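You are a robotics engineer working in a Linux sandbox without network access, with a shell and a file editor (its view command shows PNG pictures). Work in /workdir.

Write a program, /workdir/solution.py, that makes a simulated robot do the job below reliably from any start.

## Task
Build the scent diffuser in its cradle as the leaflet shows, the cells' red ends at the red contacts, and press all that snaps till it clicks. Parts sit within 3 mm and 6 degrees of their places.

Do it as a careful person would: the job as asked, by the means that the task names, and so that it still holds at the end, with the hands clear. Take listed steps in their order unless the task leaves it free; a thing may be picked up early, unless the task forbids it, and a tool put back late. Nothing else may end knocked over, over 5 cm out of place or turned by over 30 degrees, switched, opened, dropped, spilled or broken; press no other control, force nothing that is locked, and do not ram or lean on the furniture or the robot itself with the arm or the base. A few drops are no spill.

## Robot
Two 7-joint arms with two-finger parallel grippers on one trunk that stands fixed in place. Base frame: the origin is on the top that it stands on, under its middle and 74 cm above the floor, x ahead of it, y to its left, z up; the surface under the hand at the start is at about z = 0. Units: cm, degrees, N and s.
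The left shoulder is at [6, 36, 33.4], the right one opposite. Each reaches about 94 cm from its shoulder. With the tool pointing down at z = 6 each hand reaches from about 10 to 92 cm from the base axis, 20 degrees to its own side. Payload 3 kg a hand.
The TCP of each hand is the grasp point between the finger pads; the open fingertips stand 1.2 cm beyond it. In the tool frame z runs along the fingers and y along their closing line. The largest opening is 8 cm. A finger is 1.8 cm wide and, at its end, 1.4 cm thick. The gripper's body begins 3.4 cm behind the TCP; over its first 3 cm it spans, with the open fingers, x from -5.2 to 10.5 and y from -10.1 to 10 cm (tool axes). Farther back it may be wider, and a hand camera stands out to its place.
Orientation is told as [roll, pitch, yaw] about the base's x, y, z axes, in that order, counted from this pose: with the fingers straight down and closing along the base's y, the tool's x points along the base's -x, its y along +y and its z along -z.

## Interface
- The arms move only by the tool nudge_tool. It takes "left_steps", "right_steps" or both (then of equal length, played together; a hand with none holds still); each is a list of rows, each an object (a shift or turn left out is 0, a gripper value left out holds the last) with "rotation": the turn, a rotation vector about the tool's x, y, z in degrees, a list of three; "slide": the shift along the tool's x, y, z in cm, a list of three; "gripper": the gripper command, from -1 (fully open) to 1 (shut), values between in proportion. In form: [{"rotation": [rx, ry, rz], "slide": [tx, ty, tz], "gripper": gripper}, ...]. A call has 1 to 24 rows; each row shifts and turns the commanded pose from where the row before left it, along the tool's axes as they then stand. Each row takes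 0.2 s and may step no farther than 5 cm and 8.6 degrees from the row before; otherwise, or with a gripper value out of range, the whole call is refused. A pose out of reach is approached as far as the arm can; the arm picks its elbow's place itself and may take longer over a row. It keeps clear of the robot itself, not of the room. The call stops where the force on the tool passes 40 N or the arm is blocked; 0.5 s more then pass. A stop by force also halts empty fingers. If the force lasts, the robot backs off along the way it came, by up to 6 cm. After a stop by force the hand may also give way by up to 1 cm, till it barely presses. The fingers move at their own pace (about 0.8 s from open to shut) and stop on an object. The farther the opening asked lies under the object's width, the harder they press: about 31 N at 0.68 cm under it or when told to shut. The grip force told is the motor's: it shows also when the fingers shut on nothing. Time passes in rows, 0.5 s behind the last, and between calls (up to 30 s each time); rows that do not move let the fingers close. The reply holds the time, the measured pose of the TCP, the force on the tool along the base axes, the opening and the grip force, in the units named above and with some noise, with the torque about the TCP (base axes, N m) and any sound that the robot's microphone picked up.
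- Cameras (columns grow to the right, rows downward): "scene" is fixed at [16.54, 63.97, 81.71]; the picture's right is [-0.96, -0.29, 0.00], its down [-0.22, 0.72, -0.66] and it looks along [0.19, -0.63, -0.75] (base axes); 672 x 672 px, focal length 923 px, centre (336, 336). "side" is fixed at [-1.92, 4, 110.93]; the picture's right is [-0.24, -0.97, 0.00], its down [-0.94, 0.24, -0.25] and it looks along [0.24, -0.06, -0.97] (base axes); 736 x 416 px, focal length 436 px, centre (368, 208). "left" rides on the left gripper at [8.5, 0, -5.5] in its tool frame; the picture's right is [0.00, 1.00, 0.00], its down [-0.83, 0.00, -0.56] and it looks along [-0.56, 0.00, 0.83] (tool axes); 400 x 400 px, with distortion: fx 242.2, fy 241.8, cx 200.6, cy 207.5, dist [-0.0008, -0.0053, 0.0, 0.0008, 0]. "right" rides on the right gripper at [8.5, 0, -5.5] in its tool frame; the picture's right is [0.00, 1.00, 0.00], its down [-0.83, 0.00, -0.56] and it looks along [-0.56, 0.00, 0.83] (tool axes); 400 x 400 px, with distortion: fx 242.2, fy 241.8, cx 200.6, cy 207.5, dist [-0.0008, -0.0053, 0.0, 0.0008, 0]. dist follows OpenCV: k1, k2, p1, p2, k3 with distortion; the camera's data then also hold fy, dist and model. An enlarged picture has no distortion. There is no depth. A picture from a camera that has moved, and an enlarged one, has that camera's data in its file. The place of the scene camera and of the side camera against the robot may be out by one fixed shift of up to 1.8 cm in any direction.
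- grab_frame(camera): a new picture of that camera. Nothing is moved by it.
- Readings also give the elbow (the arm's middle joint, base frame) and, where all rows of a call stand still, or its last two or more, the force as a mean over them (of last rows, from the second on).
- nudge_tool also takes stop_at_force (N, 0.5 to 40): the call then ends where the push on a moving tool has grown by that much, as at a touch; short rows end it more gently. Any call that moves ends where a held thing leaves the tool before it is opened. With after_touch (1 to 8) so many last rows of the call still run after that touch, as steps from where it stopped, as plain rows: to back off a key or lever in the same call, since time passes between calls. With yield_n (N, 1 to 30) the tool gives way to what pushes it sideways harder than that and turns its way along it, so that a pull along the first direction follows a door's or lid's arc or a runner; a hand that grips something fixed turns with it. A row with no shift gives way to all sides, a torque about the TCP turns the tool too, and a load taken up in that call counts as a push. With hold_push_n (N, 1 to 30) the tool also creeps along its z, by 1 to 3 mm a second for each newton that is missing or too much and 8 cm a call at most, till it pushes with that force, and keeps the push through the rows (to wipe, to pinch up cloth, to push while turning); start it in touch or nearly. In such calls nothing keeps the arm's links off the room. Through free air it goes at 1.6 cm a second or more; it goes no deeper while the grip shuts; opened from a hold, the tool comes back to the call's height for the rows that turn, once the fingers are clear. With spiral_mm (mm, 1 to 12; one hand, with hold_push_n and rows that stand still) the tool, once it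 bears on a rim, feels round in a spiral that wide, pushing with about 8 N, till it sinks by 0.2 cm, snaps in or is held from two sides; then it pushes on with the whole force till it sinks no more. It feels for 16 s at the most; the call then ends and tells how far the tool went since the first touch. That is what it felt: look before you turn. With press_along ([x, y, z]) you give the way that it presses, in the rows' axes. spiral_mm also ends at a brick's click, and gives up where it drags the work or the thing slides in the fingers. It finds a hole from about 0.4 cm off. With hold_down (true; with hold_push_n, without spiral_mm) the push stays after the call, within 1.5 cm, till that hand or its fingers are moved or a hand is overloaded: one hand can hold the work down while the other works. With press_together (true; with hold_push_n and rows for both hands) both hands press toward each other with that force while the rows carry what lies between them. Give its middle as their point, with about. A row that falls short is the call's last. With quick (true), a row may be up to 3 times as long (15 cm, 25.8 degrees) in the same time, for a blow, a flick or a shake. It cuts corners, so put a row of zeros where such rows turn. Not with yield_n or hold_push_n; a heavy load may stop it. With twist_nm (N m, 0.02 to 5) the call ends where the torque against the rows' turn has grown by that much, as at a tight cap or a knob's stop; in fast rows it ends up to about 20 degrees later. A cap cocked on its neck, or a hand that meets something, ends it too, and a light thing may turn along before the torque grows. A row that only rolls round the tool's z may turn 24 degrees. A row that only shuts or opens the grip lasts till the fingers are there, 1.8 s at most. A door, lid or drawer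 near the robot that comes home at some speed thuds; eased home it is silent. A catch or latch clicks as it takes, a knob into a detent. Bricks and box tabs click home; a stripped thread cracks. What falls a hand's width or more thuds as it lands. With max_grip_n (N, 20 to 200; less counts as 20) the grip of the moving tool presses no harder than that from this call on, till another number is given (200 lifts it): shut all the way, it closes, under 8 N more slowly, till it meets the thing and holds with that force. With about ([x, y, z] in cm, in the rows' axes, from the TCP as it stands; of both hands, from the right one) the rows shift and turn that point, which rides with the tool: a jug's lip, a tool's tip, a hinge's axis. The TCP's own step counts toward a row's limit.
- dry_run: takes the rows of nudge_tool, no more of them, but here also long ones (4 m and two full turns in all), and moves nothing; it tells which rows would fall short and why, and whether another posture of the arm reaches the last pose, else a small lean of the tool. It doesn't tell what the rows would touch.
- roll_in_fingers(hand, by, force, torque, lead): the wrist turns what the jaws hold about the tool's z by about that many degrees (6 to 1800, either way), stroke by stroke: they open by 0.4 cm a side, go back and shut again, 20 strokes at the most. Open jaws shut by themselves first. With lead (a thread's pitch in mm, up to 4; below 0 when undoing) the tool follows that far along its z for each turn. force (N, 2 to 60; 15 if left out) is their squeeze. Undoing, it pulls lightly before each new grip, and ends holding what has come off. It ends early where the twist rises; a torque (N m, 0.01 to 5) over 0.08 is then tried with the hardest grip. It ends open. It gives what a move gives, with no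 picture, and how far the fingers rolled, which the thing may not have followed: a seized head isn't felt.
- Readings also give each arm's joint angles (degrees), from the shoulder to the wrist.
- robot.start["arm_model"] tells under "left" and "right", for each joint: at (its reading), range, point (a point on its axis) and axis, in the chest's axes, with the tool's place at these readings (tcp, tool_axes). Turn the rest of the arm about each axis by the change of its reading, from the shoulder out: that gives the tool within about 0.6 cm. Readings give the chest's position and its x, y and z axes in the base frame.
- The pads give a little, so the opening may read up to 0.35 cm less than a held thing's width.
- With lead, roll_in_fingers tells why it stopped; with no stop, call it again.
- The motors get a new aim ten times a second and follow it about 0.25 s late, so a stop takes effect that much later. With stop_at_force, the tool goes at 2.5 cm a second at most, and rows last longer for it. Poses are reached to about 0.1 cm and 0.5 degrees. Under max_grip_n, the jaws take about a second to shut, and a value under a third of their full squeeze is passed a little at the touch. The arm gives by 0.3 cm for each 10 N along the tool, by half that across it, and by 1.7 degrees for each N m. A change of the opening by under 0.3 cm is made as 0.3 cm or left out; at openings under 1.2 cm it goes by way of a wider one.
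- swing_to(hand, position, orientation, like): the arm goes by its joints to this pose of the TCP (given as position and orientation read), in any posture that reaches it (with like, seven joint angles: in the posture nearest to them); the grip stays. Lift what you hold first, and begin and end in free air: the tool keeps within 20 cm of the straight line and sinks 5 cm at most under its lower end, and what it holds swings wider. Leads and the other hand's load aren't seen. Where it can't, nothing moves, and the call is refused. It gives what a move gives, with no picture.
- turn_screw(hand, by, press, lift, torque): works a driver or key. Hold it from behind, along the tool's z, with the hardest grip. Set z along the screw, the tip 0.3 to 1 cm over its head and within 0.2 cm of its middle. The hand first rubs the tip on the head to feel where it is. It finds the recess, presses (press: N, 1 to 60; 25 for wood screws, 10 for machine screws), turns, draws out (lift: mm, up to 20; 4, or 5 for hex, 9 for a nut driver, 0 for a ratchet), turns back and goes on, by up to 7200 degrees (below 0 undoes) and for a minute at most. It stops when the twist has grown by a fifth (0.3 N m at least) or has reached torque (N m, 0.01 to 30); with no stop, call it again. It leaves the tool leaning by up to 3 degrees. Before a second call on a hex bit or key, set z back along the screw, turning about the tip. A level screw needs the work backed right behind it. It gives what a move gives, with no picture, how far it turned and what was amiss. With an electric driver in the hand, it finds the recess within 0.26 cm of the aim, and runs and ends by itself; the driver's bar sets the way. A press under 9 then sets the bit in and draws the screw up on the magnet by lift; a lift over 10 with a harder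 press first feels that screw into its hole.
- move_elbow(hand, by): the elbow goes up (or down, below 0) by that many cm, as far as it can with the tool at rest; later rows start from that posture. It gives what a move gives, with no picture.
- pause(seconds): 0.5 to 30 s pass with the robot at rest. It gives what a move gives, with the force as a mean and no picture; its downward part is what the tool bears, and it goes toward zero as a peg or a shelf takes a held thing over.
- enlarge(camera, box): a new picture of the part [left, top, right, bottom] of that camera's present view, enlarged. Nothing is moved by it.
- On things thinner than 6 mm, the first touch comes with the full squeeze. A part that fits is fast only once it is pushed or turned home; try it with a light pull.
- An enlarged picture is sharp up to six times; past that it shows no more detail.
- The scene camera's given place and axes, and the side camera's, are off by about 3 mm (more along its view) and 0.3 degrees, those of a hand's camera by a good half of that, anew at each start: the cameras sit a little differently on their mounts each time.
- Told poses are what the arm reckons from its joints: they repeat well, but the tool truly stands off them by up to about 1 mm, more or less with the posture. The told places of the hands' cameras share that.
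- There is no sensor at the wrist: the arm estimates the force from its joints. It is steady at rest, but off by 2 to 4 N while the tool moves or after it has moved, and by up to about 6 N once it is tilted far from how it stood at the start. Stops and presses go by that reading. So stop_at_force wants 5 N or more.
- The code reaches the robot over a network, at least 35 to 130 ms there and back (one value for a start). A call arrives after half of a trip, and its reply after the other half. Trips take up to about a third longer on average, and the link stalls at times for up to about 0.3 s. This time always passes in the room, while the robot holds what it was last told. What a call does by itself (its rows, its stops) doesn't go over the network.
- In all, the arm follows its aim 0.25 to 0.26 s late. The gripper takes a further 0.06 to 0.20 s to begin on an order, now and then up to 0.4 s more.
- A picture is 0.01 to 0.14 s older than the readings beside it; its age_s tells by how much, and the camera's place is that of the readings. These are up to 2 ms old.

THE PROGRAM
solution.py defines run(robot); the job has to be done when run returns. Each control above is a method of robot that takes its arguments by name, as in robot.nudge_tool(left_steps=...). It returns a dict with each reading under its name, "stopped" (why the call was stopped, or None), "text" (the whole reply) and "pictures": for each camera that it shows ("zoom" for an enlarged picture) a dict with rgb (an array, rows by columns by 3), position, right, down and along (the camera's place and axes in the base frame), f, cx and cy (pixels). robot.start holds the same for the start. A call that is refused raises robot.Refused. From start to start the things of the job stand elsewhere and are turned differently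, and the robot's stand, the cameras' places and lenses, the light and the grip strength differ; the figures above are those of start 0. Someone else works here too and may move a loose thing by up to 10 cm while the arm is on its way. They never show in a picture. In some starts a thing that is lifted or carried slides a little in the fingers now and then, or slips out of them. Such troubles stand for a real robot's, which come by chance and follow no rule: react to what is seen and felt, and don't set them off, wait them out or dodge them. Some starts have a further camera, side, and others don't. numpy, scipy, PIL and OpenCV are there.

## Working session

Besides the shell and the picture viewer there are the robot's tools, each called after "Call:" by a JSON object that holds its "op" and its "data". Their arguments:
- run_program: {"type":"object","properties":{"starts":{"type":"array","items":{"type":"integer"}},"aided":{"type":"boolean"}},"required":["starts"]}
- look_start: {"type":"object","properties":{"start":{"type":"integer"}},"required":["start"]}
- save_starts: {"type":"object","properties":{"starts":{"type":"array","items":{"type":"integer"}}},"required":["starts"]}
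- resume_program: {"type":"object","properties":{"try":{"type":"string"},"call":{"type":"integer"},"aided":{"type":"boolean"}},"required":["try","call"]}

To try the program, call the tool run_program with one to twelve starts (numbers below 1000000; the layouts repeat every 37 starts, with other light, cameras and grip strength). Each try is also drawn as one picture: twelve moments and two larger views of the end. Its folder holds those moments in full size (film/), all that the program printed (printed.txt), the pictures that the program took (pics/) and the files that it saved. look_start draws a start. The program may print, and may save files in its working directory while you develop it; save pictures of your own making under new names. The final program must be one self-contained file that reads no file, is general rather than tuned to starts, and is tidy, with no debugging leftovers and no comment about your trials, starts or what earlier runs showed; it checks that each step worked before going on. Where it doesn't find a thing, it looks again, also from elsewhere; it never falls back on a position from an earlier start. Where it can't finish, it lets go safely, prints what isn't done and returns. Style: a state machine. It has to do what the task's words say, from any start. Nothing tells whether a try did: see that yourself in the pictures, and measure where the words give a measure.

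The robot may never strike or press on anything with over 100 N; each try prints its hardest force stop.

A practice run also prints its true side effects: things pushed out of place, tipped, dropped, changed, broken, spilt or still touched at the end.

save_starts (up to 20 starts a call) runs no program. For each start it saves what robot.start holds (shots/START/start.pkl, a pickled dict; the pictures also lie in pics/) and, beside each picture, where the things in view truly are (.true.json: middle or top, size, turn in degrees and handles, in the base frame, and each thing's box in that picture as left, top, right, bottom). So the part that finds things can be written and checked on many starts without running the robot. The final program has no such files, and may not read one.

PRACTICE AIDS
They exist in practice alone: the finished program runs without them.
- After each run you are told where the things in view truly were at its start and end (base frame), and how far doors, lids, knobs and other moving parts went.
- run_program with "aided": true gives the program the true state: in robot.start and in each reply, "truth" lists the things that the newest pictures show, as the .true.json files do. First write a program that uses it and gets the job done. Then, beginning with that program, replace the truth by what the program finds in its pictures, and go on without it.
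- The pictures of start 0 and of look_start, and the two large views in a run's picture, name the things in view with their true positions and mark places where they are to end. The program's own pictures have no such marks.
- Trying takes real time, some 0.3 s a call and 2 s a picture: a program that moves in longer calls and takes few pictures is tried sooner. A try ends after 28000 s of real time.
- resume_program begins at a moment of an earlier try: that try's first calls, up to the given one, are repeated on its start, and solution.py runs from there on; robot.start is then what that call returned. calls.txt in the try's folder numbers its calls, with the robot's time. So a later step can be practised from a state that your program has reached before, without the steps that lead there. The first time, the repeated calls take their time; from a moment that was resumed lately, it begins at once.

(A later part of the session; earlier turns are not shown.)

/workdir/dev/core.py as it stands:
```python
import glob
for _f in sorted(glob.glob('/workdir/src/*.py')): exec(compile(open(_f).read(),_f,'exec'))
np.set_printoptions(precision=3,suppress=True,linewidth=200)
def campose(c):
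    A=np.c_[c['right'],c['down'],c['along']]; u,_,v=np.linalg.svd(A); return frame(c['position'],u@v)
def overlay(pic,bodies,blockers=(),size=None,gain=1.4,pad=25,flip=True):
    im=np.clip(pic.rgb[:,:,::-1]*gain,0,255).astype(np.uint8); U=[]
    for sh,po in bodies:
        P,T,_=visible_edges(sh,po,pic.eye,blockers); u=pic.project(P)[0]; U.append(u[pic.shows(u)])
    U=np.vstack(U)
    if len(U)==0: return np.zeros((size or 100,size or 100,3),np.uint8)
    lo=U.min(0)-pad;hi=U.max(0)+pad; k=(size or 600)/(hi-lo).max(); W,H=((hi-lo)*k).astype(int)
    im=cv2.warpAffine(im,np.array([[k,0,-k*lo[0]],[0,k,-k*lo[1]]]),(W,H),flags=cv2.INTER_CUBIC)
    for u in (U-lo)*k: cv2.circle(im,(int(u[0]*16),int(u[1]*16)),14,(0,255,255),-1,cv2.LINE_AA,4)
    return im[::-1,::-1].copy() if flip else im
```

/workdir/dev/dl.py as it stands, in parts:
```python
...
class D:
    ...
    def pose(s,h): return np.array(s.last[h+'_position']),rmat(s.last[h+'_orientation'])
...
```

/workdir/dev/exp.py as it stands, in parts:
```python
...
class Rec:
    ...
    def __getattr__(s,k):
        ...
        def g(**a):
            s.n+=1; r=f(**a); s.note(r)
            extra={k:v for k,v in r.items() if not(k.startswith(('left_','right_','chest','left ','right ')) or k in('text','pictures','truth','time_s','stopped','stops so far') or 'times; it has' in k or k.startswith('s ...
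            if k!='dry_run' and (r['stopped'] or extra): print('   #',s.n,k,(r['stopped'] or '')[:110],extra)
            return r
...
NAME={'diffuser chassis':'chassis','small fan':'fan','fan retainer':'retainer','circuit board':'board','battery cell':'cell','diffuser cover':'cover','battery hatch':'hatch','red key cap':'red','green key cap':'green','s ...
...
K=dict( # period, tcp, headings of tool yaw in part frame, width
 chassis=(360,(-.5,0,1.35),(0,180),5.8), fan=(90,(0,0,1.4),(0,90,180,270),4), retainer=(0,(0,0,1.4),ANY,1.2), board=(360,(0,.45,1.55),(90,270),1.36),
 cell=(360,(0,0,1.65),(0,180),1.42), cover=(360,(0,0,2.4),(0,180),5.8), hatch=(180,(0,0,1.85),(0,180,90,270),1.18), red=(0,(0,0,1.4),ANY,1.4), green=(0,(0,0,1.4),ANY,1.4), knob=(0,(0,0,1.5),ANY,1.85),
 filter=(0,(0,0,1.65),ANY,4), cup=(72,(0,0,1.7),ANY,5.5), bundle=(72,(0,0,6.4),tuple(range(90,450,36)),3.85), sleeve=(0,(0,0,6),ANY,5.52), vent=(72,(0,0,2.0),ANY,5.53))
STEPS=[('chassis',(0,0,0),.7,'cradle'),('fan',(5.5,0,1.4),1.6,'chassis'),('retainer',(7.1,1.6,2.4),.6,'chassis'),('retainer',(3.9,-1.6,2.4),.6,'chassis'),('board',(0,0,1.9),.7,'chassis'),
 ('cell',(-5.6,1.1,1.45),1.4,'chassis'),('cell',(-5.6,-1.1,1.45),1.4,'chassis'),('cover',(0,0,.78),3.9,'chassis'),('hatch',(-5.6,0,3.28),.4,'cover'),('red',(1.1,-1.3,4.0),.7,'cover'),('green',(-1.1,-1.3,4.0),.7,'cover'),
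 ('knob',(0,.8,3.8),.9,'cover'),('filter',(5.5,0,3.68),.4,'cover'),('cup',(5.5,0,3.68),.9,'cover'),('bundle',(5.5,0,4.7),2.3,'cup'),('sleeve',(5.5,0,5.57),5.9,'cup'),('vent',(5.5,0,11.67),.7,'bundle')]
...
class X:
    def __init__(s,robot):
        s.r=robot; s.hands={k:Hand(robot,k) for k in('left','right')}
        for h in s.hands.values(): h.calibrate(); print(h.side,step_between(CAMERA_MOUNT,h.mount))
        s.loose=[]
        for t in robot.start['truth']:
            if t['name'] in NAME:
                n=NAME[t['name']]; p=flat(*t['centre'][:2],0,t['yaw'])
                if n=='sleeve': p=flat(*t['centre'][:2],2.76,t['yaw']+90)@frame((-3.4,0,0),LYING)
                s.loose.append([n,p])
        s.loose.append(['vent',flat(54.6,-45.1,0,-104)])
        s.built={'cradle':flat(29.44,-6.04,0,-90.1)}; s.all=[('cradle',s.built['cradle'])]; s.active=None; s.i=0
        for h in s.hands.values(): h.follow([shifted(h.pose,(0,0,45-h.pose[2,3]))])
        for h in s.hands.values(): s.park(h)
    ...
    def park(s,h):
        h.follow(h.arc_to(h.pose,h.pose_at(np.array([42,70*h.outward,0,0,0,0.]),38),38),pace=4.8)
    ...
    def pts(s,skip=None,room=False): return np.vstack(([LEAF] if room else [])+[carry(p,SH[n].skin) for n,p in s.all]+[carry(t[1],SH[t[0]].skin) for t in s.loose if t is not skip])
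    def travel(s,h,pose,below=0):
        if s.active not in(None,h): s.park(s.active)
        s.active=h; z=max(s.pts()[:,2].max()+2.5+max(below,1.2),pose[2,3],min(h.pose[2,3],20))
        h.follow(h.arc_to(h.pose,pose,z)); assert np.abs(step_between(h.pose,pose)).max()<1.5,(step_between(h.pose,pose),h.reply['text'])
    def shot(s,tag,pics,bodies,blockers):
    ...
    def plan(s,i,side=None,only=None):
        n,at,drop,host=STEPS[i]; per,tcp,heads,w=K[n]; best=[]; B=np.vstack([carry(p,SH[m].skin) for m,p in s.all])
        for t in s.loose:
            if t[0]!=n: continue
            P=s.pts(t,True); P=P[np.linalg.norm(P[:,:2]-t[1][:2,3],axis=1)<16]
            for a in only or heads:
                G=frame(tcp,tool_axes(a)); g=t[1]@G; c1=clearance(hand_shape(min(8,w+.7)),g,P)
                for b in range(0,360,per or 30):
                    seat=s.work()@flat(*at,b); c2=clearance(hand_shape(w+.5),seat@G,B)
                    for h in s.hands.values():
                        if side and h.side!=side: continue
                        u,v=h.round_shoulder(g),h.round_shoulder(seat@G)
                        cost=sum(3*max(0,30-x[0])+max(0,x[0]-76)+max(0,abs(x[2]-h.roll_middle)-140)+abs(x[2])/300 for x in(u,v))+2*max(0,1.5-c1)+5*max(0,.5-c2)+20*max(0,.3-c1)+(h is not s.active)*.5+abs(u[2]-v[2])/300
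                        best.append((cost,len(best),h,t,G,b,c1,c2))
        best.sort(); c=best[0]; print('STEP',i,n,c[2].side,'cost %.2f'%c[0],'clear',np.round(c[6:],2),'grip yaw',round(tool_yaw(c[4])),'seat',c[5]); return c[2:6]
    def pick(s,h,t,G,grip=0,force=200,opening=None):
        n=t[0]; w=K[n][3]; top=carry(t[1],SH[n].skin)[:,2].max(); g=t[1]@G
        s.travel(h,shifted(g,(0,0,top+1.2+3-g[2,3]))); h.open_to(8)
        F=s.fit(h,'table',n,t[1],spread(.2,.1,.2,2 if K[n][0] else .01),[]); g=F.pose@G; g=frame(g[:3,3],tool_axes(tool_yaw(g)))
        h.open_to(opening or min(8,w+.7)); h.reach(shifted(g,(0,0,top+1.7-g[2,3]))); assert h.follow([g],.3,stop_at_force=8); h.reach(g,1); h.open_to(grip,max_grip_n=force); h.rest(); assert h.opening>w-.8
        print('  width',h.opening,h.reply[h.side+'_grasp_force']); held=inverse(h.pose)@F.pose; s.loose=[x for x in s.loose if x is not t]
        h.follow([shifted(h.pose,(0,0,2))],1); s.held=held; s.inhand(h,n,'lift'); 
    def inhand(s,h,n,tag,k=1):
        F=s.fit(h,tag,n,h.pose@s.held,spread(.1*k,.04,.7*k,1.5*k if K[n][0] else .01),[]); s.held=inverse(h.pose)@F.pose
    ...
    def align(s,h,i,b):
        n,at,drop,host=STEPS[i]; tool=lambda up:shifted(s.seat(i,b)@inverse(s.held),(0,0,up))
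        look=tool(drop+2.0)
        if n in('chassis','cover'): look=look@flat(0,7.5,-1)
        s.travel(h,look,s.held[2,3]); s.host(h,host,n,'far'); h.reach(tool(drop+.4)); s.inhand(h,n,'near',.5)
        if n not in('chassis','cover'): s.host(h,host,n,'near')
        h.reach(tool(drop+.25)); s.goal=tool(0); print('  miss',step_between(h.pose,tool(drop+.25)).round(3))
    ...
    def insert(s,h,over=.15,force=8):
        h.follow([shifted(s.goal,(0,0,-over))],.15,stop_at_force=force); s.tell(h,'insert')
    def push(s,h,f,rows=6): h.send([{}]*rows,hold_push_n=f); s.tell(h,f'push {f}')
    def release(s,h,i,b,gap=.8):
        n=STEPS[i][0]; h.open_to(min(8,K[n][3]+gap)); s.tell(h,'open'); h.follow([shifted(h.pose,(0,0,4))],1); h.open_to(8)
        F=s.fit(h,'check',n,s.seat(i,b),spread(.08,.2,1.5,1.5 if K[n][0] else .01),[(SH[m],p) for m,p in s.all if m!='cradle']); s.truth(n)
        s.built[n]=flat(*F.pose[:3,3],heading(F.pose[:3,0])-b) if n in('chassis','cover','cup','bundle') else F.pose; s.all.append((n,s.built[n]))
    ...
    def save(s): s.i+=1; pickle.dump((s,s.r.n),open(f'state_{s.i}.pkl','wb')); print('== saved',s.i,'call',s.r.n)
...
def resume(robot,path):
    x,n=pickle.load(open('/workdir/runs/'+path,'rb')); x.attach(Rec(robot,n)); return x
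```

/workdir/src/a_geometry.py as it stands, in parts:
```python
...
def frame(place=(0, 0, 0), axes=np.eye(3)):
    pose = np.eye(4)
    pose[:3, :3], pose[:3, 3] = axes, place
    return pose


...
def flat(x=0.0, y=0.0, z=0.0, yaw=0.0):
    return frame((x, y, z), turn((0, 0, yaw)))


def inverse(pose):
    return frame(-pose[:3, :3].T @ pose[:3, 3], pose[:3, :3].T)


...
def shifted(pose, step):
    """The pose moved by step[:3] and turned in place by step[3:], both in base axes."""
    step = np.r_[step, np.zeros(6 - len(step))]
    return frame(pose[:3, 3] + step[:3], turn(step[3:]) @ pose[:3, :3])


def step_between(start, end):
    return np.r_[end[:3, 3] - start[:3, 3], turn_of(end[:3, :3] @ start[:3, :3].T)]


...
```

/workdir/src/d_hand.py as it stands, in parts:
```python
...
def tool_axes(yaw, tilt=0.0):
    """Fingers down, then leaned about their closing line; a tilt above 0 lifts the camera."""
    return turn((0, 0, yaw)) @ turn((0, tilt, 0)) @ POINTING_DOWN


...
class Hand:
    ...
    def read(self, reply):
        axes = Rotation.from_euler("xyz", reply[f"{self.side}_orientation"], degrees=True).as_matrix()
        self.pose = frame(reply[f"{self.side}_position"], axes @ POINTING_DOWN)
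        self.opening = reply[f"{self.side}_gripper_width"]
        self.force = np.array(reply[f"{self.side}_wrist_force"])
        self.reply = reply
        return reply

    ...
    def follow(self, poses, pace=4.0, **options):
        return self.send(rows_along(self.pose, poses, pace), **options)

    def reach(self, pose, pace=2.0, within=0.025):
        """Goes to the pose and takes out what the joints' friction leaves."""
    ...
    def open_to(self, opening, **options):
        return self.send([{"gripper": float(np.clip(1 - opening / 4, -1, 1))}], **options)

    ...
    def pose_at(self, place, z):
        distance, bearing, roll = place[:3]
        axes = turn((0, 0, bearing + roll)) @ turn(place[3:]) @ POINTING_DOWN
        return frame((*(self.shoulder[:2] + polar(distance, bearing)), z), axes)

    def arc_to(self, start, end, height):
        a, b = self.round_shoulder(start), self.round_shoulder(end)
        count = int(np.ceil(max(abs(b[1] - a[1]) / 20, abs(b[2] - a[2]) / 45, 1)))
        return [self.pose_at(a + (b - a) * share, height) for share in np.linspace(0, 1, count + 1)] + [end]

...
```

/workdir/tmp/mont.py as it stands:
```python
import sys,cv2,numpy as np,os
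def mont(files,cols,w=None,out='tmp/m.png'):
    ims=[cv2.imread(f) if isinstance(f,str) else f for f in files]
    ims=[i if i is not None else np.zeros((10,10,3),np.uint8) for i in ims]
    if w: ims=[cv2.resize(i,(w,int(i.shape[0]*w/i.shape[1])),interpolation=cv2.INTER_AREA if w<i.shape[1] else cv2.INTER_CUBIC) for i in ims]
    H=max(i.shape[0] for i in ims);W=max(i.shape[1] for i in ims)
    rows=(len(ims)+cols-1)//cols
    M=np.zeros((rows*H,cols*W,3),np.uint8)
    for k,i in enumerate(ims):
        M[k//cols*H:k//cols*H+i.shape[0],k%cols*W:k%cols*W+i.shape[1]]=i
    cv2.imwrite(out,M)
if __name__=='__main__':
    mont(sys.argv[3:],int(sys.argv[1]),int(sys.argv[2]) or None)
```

```bash
cd /workdir && ls -d runs/* | tail -1; cat $(ls -d runs/* | tail -1)/printed.txt | cut -c1-200 | head -n -18
```

```text
runs/013_start0
STEP 6 cell left cost 43.20 clear [-0.01 -0.7 ] grip yaw -180 seat 0
  table cell sup 0.80 n189 d [-0.09 -0.08 -0.11  0.21  0.05  0.44]
  width 1.29 30.8
  lift cell sup 0.77 n111 d [ 0.04 -0.03 -0.02 -0.16 -0.02 -0.15]
  far chassis sup 0.68 n509 d [-0.06  0.11  0.04 -0.13 -0.08 -0.  ]
  near cell sup 0.77 n114 d [-0.01 -0.02 -0.02  0.1  -0.01  0.22]
  near chassis sup 0.69 n444 d [ 0.02  0.02 -0.03  0.   -0.13 -0.08]
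  miss [ 0.009  0.053  0.017 -0.039  0.124 -0.218]
   insert off [-0.02  0.03 -0.01] F [-0.4  0.8  0.3] w 1.29
   open off [-0.02  0.04 -0.01] F [-0.7  0.7  0.5] w 1.89
  check cell sup 0.43 n170 d [-0.06 -0.09  0.17  1.71 -0.24 -0.33]
   TRUE cell [-5.55 -1.06  2.85] yaw 0.0 tilt 1 z [2.16 3.56]
   TRUE cell [-5.55  1.24  2.25] yaw 0.0 tilt 0 z [1.56 2.96]
   # 387 nudge_tool  {'heard': 'snap'}
   push 8.0 off [ 0.02 -0.07  0.08] F [-0.5  3.2 10. ] w 0.0
   push 15.0 off [ 0.02 -0.07  0.06] F [-1.7  5.4 16.5] w 0.0
   push 25.0 off [ 0.02 -0.08  0.04] F [-3.3  7.7 25.5] w 0.0
   # 392 grab_frame  {'taken': ''}
   TRUE cell [-5.55 -0.96  2.25] yaw -1.0 tilt 0 z [1.56 2.96]
```

```bash
cd /workdir && cat > solution.py <<'E'
import sys; sys.path.insert(0,'/workdir/dev')
from exp import *
def run(robot):
    x=X(Rec(robot)); h=x.hands['right']; f=open('j.txt','w')
    def J(tag): 
        short=[k for k in h.reply if 'out of reach' in k]
        print(tag,np.round(h.reply['right_joint angles']).astype(int),np.round(h.reply['right_elbow']).astype(int),'SHORT' if short else '',file=f)
    J('park')
    rng=np.random.default_rng(1)
    for k,(r,b,rho) in enumerate([(45,-35,0),(35,-35,0),(30,-40,90),(50,-25,180),(36,-35,150),(24,-45,0),(45,-30,-100),(36,-40,-90),(27,-40,180),(45,-35,0)]):
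        p=h.pose_at(np.array([r,b,rho,0,0,0.]),9)
        h.follow(h.arc_to(h.pose,p,10)); J(f'{r},{b},{rho} z9')
        h.follow([shifted(p,(0,0,-7))]); J('    z2')
        h.follow([p]); J('    z9')
    h.read(robot.move_elbow(hand='right',by=30)); J('elbow')
    x.park(h); J('park')
    h.read(robot.move_elbow(hand='right',by=30)); J('elbow')
E
```

```text
(no output)
```

Call:
{"op": "run_program", "data": {"starts": [0], "aided": true}}

```text
start 0: the program ran to its end; ended at 85 s after 43 calls; force stops 0; side effects: none; picture: runs/014_start0/film.png
truly, at the start (base frame, cm): diffuser chassis middle [15.5, 13.9, 1.6], turned 118.0 degrees; small fan middle [48.7, 0.5, 0.5], turned 138.0 degrees; circuit board middle [31.3, 12.1, 1.4], turned -80.0 degrees; filter pad middle [10.3, -16.5, 0.5], turned -90.0 degrees; scented tube bundle middle [47.0, -35.9, 3.4], turned 119.0 degrees; fan retainer middle [42.5, -5.5, 0.5], turned -101.0 degrees; fan retainer middle [53.1, 12.9, 0.5], turned -128.0 degrees; battery cell middle [43.0, 8.9, 0.7], turned 102.0 degrees; battery cell middle [42.7, 16.8, 0.7], turned 81.0 degrees; diffuser cover middle [30.3, -39.5, 1.7], turned 75.0 degrees; battery hatch middle [53.3, 27.6, 0.8], turned -177.0 degrees; speed knob middle [47.1, -11.5, 0.8], turned -176.0 degrees; green key cap middle [51.7, 18.9, 0.6], turned -67.0 degrees; red key cap middle [36.6, -0.7, 0.6], turned 150.0 degrees; turret cup middle [59.2, -31.3, 1.7], turned 145.0 degrees; clear sleeve middle [43.7, -20.0, 2.8], turned -44.0 degrees
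truly, at the end (base frame, cm): diffuser chassis middle [15.5, 13.9, 1.6], turned 118.0 degrees; small fan middle [48.7, 0.5, 0.5], turned 138.0 degrees; circuit board middle [31.3, 12.1, 1.4], turned -80.0 degrees; filter pad middle [10.3, -16.5, 0.5], turned -90.0 degrees; scented tube bundle middle [47.0, -35.9, 3.4], turned 119.0 degrees; fan retainer middle [42.5, -5.5, 0.5], turned -101.0 degrees; fan retainer middle [53.1, 12.9, 0.5], turned -128.0 degrees; battery cell middle [43.0, 8.9, 0.7], turned 102.0 degrees; battery cell middle [42.7, 16.8, 0.7], turned 81.0 degrees; diffuser cover middle [30.3, -39.5, 1.7], turned 75.0 degrees; battery hatch middle [53.3, 27.6, 0.8], turned -177.0 degrees; speed knob middle [47.1, -11.5, 0.8], turned -176.0 degrees; green key cap middle [51.7, 18.9, 0.6], turned -67.0 degrees; red key cap middle [36.6, -0.7, 0.6], turned 150.0 degrees; turret cup middle [59.2, -31.3, 1.7], turned 145.0 degrees; clear sleeve middle [43.7, -20.0, 2.8], turned -44.0 degrees
left [-0.099 -0.103  0.026 -0.014 -0.008 -0.035]
right [-0.063 -0.126 -0.079 -0.002 -0.044 -0.002]
```

```bash
cd /workdir && cat $(ls -d runs/* | tail -1)/j.txt
```

```text
park [-37 -28 -29 136 -14  70  12] [ -3 -34  65] 
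45,-35,0 z9 [-16  13 -18 146  10  22  -8] [ 20 -42  62] 
    z2 [-22  25  -9 144  20  12 -14] [ 25 -45  59] 
    z9 [-15  13 -18 147  10  22  -7] [ 19 -42  63] 
35,-35,0 z9 [-13   1 -22 165   2  14  -2] [ 13 -41  65] 
    z2 [-25  18  -3 160  28   2 -21] [ 22 -44  61] 
    z9 [ -5   1 -30 165   1  14  -1] [ 13 -41  65] 
30,-40,90 z9 [ -4  -7 -42 173 -19  13 -77] [  8 -42  66] 
    z2 [ -14   18   -9  161   75    3 -147] [ 23 -41  61] 
    z9 [  69   41  -87  166   77   42 -141] [ 21 -20  57] 
50,-25,180 z9 [  28   28  -48  134   41   33 -209] [ 26 -32  59] 
    z2 [   7   33  -27  132   40   22 -209] [ 30 -37  56] 
    z9 [   9   21  -31  136   24   28 -197] [ 24 -38  60] 
36,-35,150 z9 [  17    3  -49  163    9   15 -156] [ 15 -40  65] 
    z2 [  -4   21  -18  155   54    8 -190] [ 24 -40  60] 
    z9 [  21    4  -53  163   11   15 -158] [ 15 -40  65] 
24,-45,0 z9 [ 78  71 -88 174  90  72 -65] [20 -8 43] SHORT
    z2 [ 69  68 -65 170 111  65 -56] [ 24 -10  42] 
    z9 [ 71  52 -79 174  96  51 -56] [ 22 -14  52] SHORT
45,-30,-100 z9 [ 69  38 -82 174  90  38 -56] [ 21 -20  58] SHORT
    z2 [ 42  56 -62 137  82  48  48] [ 32 -22  48] 
    z9 [ 51  50 -74 141  73  51  52] [ 28 -21  52] 
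36,-40,-90 z9 [ 56  46 -81 156  75  47  40] [ 26 -21  55] 
    z2 [ 42  50 -62 151  89  43  32] [ 31 -24  51] 
    z9 [ 56  44 -81 156  75  45  40] [ 25 -22  55] 
27,-40,180 z9 [  88   22 -109  174   57   24 -209] [ 14 -27  64] SHORT
    z2 [  49    6  -73  174   49    7 -209] [ 16 -37  65] SHORT
    z9 [  60    7  -85  174   49    9 -209] [ 15 -36  65] SHORT
45,-35,0 z9 [  66    9  -88  174   54   11 -205] [ 16 -35  65] 
    z2 [ 33  49 -57 137  77  41 -51] [ 32 -27  51] 
    z9 [ 43  43 -70 141  66  45 -45] [ 29 -26  55] 
elbow [ -1  14 -30 146  20  22 -14] [ 21 -40  62] SHORT
park [-22 -33 -41 136 -22  72  19] [ -7 -37  63] 
elbow [-37 -28 -29 136 -14  69  12] [ -3 -34  65] SHORT
```

```bash
cd /workdir && python3 - <<'E'
s=open('dev/exp.py').read()
s=s.replace("s.active=h; z=max(s.pts()[:,2].max()+2.5+max(below,1.2),pose[2,3],min(h.pose[2,3],20))","""s.active=h; z=max(s.pts()[:,2].max()+1+max(below,1.2),pose[2,3])
        if h.pose[2,3]>30:
            h.read(s.r.swing_to(hand=h.side,position=h.pose[:3,3].tolist(),orientation=h.reply[h.side+'_orientation'],like=[-65,-30,0,136,0,70,0])); print('   reset',h.reply[h.side+'_joint angles'])
            h.follow([h.pose_at(np.array([42,20*h.outward,0,0,0,0.]),25)])
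        else: h.read(s.r.move_elbow(hand=h.side,by=30))""")
s=s.replace("assert np.abs(step_between(h.pose,pose)).max()<1.5,(step_between(h.pose,pose),h.reply['text'])","assert np.abs(step_between(h.pose,pose)).max()<1.5,(step_between(h.pose,pose),h.reply[h.side+'_joint angles'])")
s=s.replace("s.loose.append(['vent'","s.loose.append(['vent'")
s=s.replace("        n,at,drop,host=STEPS[i]; per,tcp,heads,w=K[n]; best=[]","""        s.r.grab_frame(camera='scene')
        for t in s.loose:
            m=[q for q in s.r.last_truth if NAME.get(q['name'])==t[0]]
            if len(m)==1 and t[0] not in('sleeve','cell','retainer'): t[1]=flat(*m[0]['centre'][:2],0,m[0]['yaw'])
        n,at,drop,host=STEPS[i]; per,tcp,heads,w=K[n]; best=[]""")
s=s.replace("'stops so far')","'stops so far','taken','elbow')")
open('dev/exp.py','w').write(s)
E
cat > solution.py <<'E'
import sys; sys.path.insert(0,'/workdir/dev')
from exp import *
def run(robot):
    x=resume(robot,'013_start0/state_7.pkl')
    for i in (7,8,9):
        h,t,G,b=x.plan(i); x.pick(h,t,G); x.align(h,i,b); x.insert(h)
        for f in (8,15,22,30): x.push(h,f)
        x.release(h,i,b); x.save()
E
```

```text
(no output)
```

Call:
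{"op": "resume_program", "data": {"try": "runs/013_start0", "call": 392, "aided": true}}

```text
start 0: the program crashed; ended at 374 s after 9 calls; force stops 0; side effects: none; picture: runs/015_start0/film.png
truly, at the start (base frame, cm): diffuser chassis middle [15.5, 13.9, 1.6], turned 118.0 degrees; small fan middle [48.7, 0.5, 0.5], turned 138.0 degrees; circuit board middle [31.3, 12.1, 1.4], turned -80.0 degrees; filter pad middle [10.3, -16.5, 0.5], turned -90.0 degrees; scented tube bundle middle [47.0, -35.9, 3.4], turned 119.0 degrees; fan retainer middle [42.5, -5.5, 0.5], turned -101.0 degrees; fan retainer middle [53.1, 12.9, 0.5], turned -128.0 degrees; battery cell middle [43.0, 8.9, 0.7], turned 102.0 degrees; battery cell middle [42.7, 16.8, 0.7], turned 81.0 degrees; diffuser cover middle [30.3, -39.5, 1.7], turned 75.0 degrees; battery hatch middle [53.3, 27.6, 0.8], turned -177.0 degrees; speed knob middle [47.1, -11.5, 0.8], turned -176.0 degrees; green key cap middle [51.7, 18.9, 0.6], turned -67.0 degrees; red key cap middle [36.6, -0.7, 0.6], turned 150.0 degrees; turret cup middle [59.2, -31.3, 1.7], turned 145.0 degrees; clear sleeve middle [43.7, -20.0, 2.8], turned -44.0 degrees
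truly, at the end (base frame, cm): diffuser chassis middle [29.6, -6.0, 2.2], turned -90.0 degrees; small fan middle [29.6, -11.5, 2.6], turned -180.0 degrees; circuit board middle [29.5, -6.1, 4.0], turned -90.0 degrees; filter pad middle [10.3, -16.5, 0.5], turned -90.0 degrees; scented tube bundle middle [47.0, -35.9, 3.4], turned 119.0 degrees; fan retainer middle [31.2, -13.1, 3.6], turned -90.0 degrees; fan retainer middle [28.0, -9.9, 3.6], turned -122.0 degrees; battery cell middle [28.5, -0.4, 2.9], turned -91.0 degrees; battery cell middle [30.7, -0.4, 2.9], turned -90.0 degrees; diffuser cover middle [30.3, -39.5, 1.7], turned 75.0 degrees; battery hatch middle [53.3, 27.6, 0.8], turned -177.0 degrees; speed knob middle [47.1, -11.5, 0.8], turned -176.0 degrees; green key cap middle [51.7, 18.9, 0.6], turned -67.0 degrees; red key cap middle [40.1, -8.9, 0.6], turned 144.0 degrees; turret cup middle [59.2, -31.3, 1.7], turned 145.0 degrees; clear sleeve middle [43.7, -20.0, 2.8], turned -44.0 degrees
STEP 7 cover right cost 19.60 clear [4.73 0.71] grip yaw -180 seat 0
   reset [-64.0, -24.2, -5.2, 136.6, -2.5, 67.7, 1.7]
Traceback (most recent call last):
  File "solution.py", line 6, in run
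    h,t,G,b=x.plan(i); x.pick(h,t,G); x.align(h,i,b); x.insert(h)
                       ~~~~~~^^^^^^^
  File "/workdir/dev/exp.py", line 101, in pick
    s.travel(h,shifted(g,(0,0,top+1.2+3-g[2,3]))); h.open_to(8)
    ~~~~~~~~^^^^^^^^^^^^^^^^^^^^^^^^^^^^^^^^^^^^^
  File "/workdir/dev/exp.py", line 68, in travel
    h.follow(h.arc_to(h.pose,pose,z)); assert np.abs(step_between(h.pose,pose)).max()<1.5,(step_between(h.pose,pose),h.reply[h.side+'_joint angles'])
                                              ^^^^^^^^^^^^^^^^^^^^^^^^^^^^^^^^^^^^^^^^^^^
AssertionError: (array([-0.79 ,  0.3  , -1.43 , -0.097,  0.023, -3.5  ]), [-67.5, -61.3, 93.4, 173.7, 90.0, 61.2, 41.1])
```

```bash
cd /workdir && ls -d runs/* | tail -1; cat $(ls -d runs/* | tail -1)/printed.txt | cut -c1-200 | head -n -18
```

```text
runs/015_start0
```

```bash
cd /workdir && cat >> dev/exp.py <<'E'
def put(x,h,n,pose,below=0):
    goal=pose@inverse(x.held); x.goal=goal; x.travel(h,shifted(goal,(0,0,2.5)),below or x.held[2,3]); x.inhand(h,n,'put'); x.goal=pose@inverse(x.held)
    h.reach(shifted(x.goal,(0,0,.4))); x.insert(h,.2,6); h.open_to(8); h.follow([shifted(h.pose,(0,0,5))],1); x.loose.append([n,pose])
X.put=put
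E
cat > solution.py <<'E'
import sys; sys.path.insert(0,'/workdir/dev')
from exp import *
def run(robot):
    x=resume(robot,'013_start0/state_7.pkl')
    h=x.hands['left']; t=[t for t in x.loose if t[0]=='cover'][0]
    x.park(h); x.pick(h,t,frame((2,0,2.4),tool_axes(180))); x.put(h,'cover',flat(33,18,0,180))
    for i in (7,8,9):
        h,t,G,b=x.plan(i); x.pick(h,t,G); x.align(h,i,b); x.insert(h)
        for f in (8,15,22,30): x.push(h,f)
        x.release(h,i,b); x.save()
E
```

```text
(no output)
```

Call:
{"op": "resume_program", "data": {"try": "runs/013_start0", "call": 392, "aided": true}}

```text
start 0: the program crashed; ended at 373 s after 8 calls; force stops 1, the hardest at 40 N; side effects: none; picture: runs/016_start0/film.png
truly, at the start (base frame, cm): diffuser chassis middle [15.5, 13.9, 1.6], turned 118.0 degrees; small fan middle [48.7, 0.5, 0.5], turned 138.0 degrees; circuit board middle [31.3, 12.1, 1.4], turned -80.0 degrees; filter pad middle [10.3, -16.5, 0.5], turned -90.0 degrees; scented tube bundle middle [47.0, -35.9, 3.4], turned 119.0 degrees; fan retainer middle [42.5, -5.5, 0.5], turned -101.0 degrees; fan retainer middle [53.1, 12.9, 0.5], turned -128.0 degrees; battery cell middle [43.0, 8.9, 0.7], turned 102.0 degrees; battery cell middle [42.7, 16.8, 0.7], turned 81.0 degrees; diffuser cover middle [30.3, -39.5, 1.7], turned 75.0 degrees; battery hatch middle [53.3, 27.6, 0.8], turned -177.0 degrees; speed knob middle [47.1, -11.5, 0.8], turned -176.0 degrees; green key cap middle [51.7, 18.9, 0.6], turned -67.0 degrees; red key cap middle [36.6, -0.7, 0.6], turned 150.0 degrees; turret cup middle [59.2, -31.3, 1.7], turned 145.0 degrees; clear sleeve middle [43.7, -20.0, 2.8], turned -44.0 degrees
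truly, at the end (base frame, cm): diffuser chassis middle [29.6, -6.0, 2.2], turned -90.0 degrees; small fan middle [29.6, -11.5, 2.6], turned -180.0 degrees; circuit board middle [29.5, -6.1, 4.0], turned -90.0 degrees; filter pad middle [10.3, -16.5, 0.5], turned -90.0 degrees; scented tube bundle middle [47.0, -35.9, 3.4], turned 119.0 degrees; fan retainer middle [28.0, -9.9, 3.6], turned -122.0 degrees; battery cell middle [28.5, -0.4, 2.9], turned -91.0 degrees; battery cell middle [30.7, -0.4, 2.9], turned -90.0 degrees; diffuser cover middle [30.3, -39.5, 1.7], turned 75.0 degrees; battery hatch middle [53.3, 27.6, 0.8], turned -177.0 degrees; speed knob middle [47.1, -11.5, 0.8], turned -176.0 degrees; green key cap middle [51.7, 18.9, 0.6], turned -67.0 degrees; turret cup middle [59.2, -31.3, 1.7], turned 145.0 degrees; clear sleeve middle [43.7, -20.0, 2.8], turned -44.0 degrees; vent cap middle [54.6, -45.1, 1.0], turned -104.0 degrees; leaflet middle [68.3, -7.0, 13.3], turned -91.0 degrees
   reset [-64.4, -24.2, -5.3, 136.7, -1.9, 67.3, 1.4]
   # 400 nudge_tool stopped in row 19 (left hand): the force on the tool passed its limit at 40 N (the readings are from after the {}
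Traceback (most recent call last):
  File "solution.py", line 6, in run
    x.park(h); x.pick(h,t,frame((2,0,2.4),tool_axes(180))); x.put(h,'cover',flat(33,18,0,180))
               ~~~~~~^^^^^^^^^^^^^^^^^^^^^^^^^^^^^^^^^^^^^
  File "/workdir/dev/exp.py", line 101, in pick
    s.travel(h,shifted(g,(0,0,top+1.2+3-g[2,3]))); h.open_to(8)
    ~~~~~~~~^^^^^^^^^^^^^^^^^^^^^^^^^^^^^^^^^^^^^
  File "/workdir/dev/exp.py", line 68, in travel
    h.follow(h.arc_to(h.pose,pose,z)); assert np.abs(step_between(h.pose,pose)).max()<1.5,(step_between(h.pose,pose),h.reply[h.side+'_joint angles'])
                                              ^^^^^^^^^^^^^^^^^^^^^^^^^^^^^^^^^^^^^^^^^^^
AssertionError: (array([-28.312, -48.178,  -1.66 ,  -0.333,   0.01 , -63.6  ]), [-4.8, 32.6, 30.3, 117.4, -27.0, 37.1, 2.2])
```

```bash
cd /workdir && ls -d runs/* | tail -1; cat $(ls -d runs/* | tail -1)/printed.txt | cut -c1-200 | head -n -18
```

```text
runs/016_start0
```

```bash
cd /workdir; ls; ls src dev tmp runs; wc -l src/* dev/*
```

```text
dev
pics
runs
shots
solution.py
src
start0
tmp
dev:
__pycache__
cal1.py
cal2.py
core.py
dl.py
exp.py
pfit.py
pfit2.py
rect.py
sv.py

runs:
003_start0
004_start0
005_start0
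006_start0
007_start0
008_start0
009_start0
010_start0
010_start1
011_start0
012_start0
013_start0
014_start0
015_start0
016_start0

src:
a_geometry.py
b_shapes.py
c_fitting.py
d_hand.py

tmp:
__pycache__
allt.pkl
m.png
m1.png
m2.png
mont.py
mount.py
mount2.py
stat.py
stat2.py
t.py
tri.py
v.py
    236 src/a_geometry.py
    130 src/b_shapes.py
    159 src/c_fitting.py
    156 src/d_hand.py
      0 dev/__pycache__
     40 dev/cal1.py
     50 dev/cal2.py
     15 dev/core.py
     60 dev/dl.py
    145 dev/exp.py
    124 dev/pfit.py
     29 dev/pfit2.py
     17 dev/rect.py
     14 dev/sv.py
   1175 totalwc: dev/__pycache__: Is a directory
```

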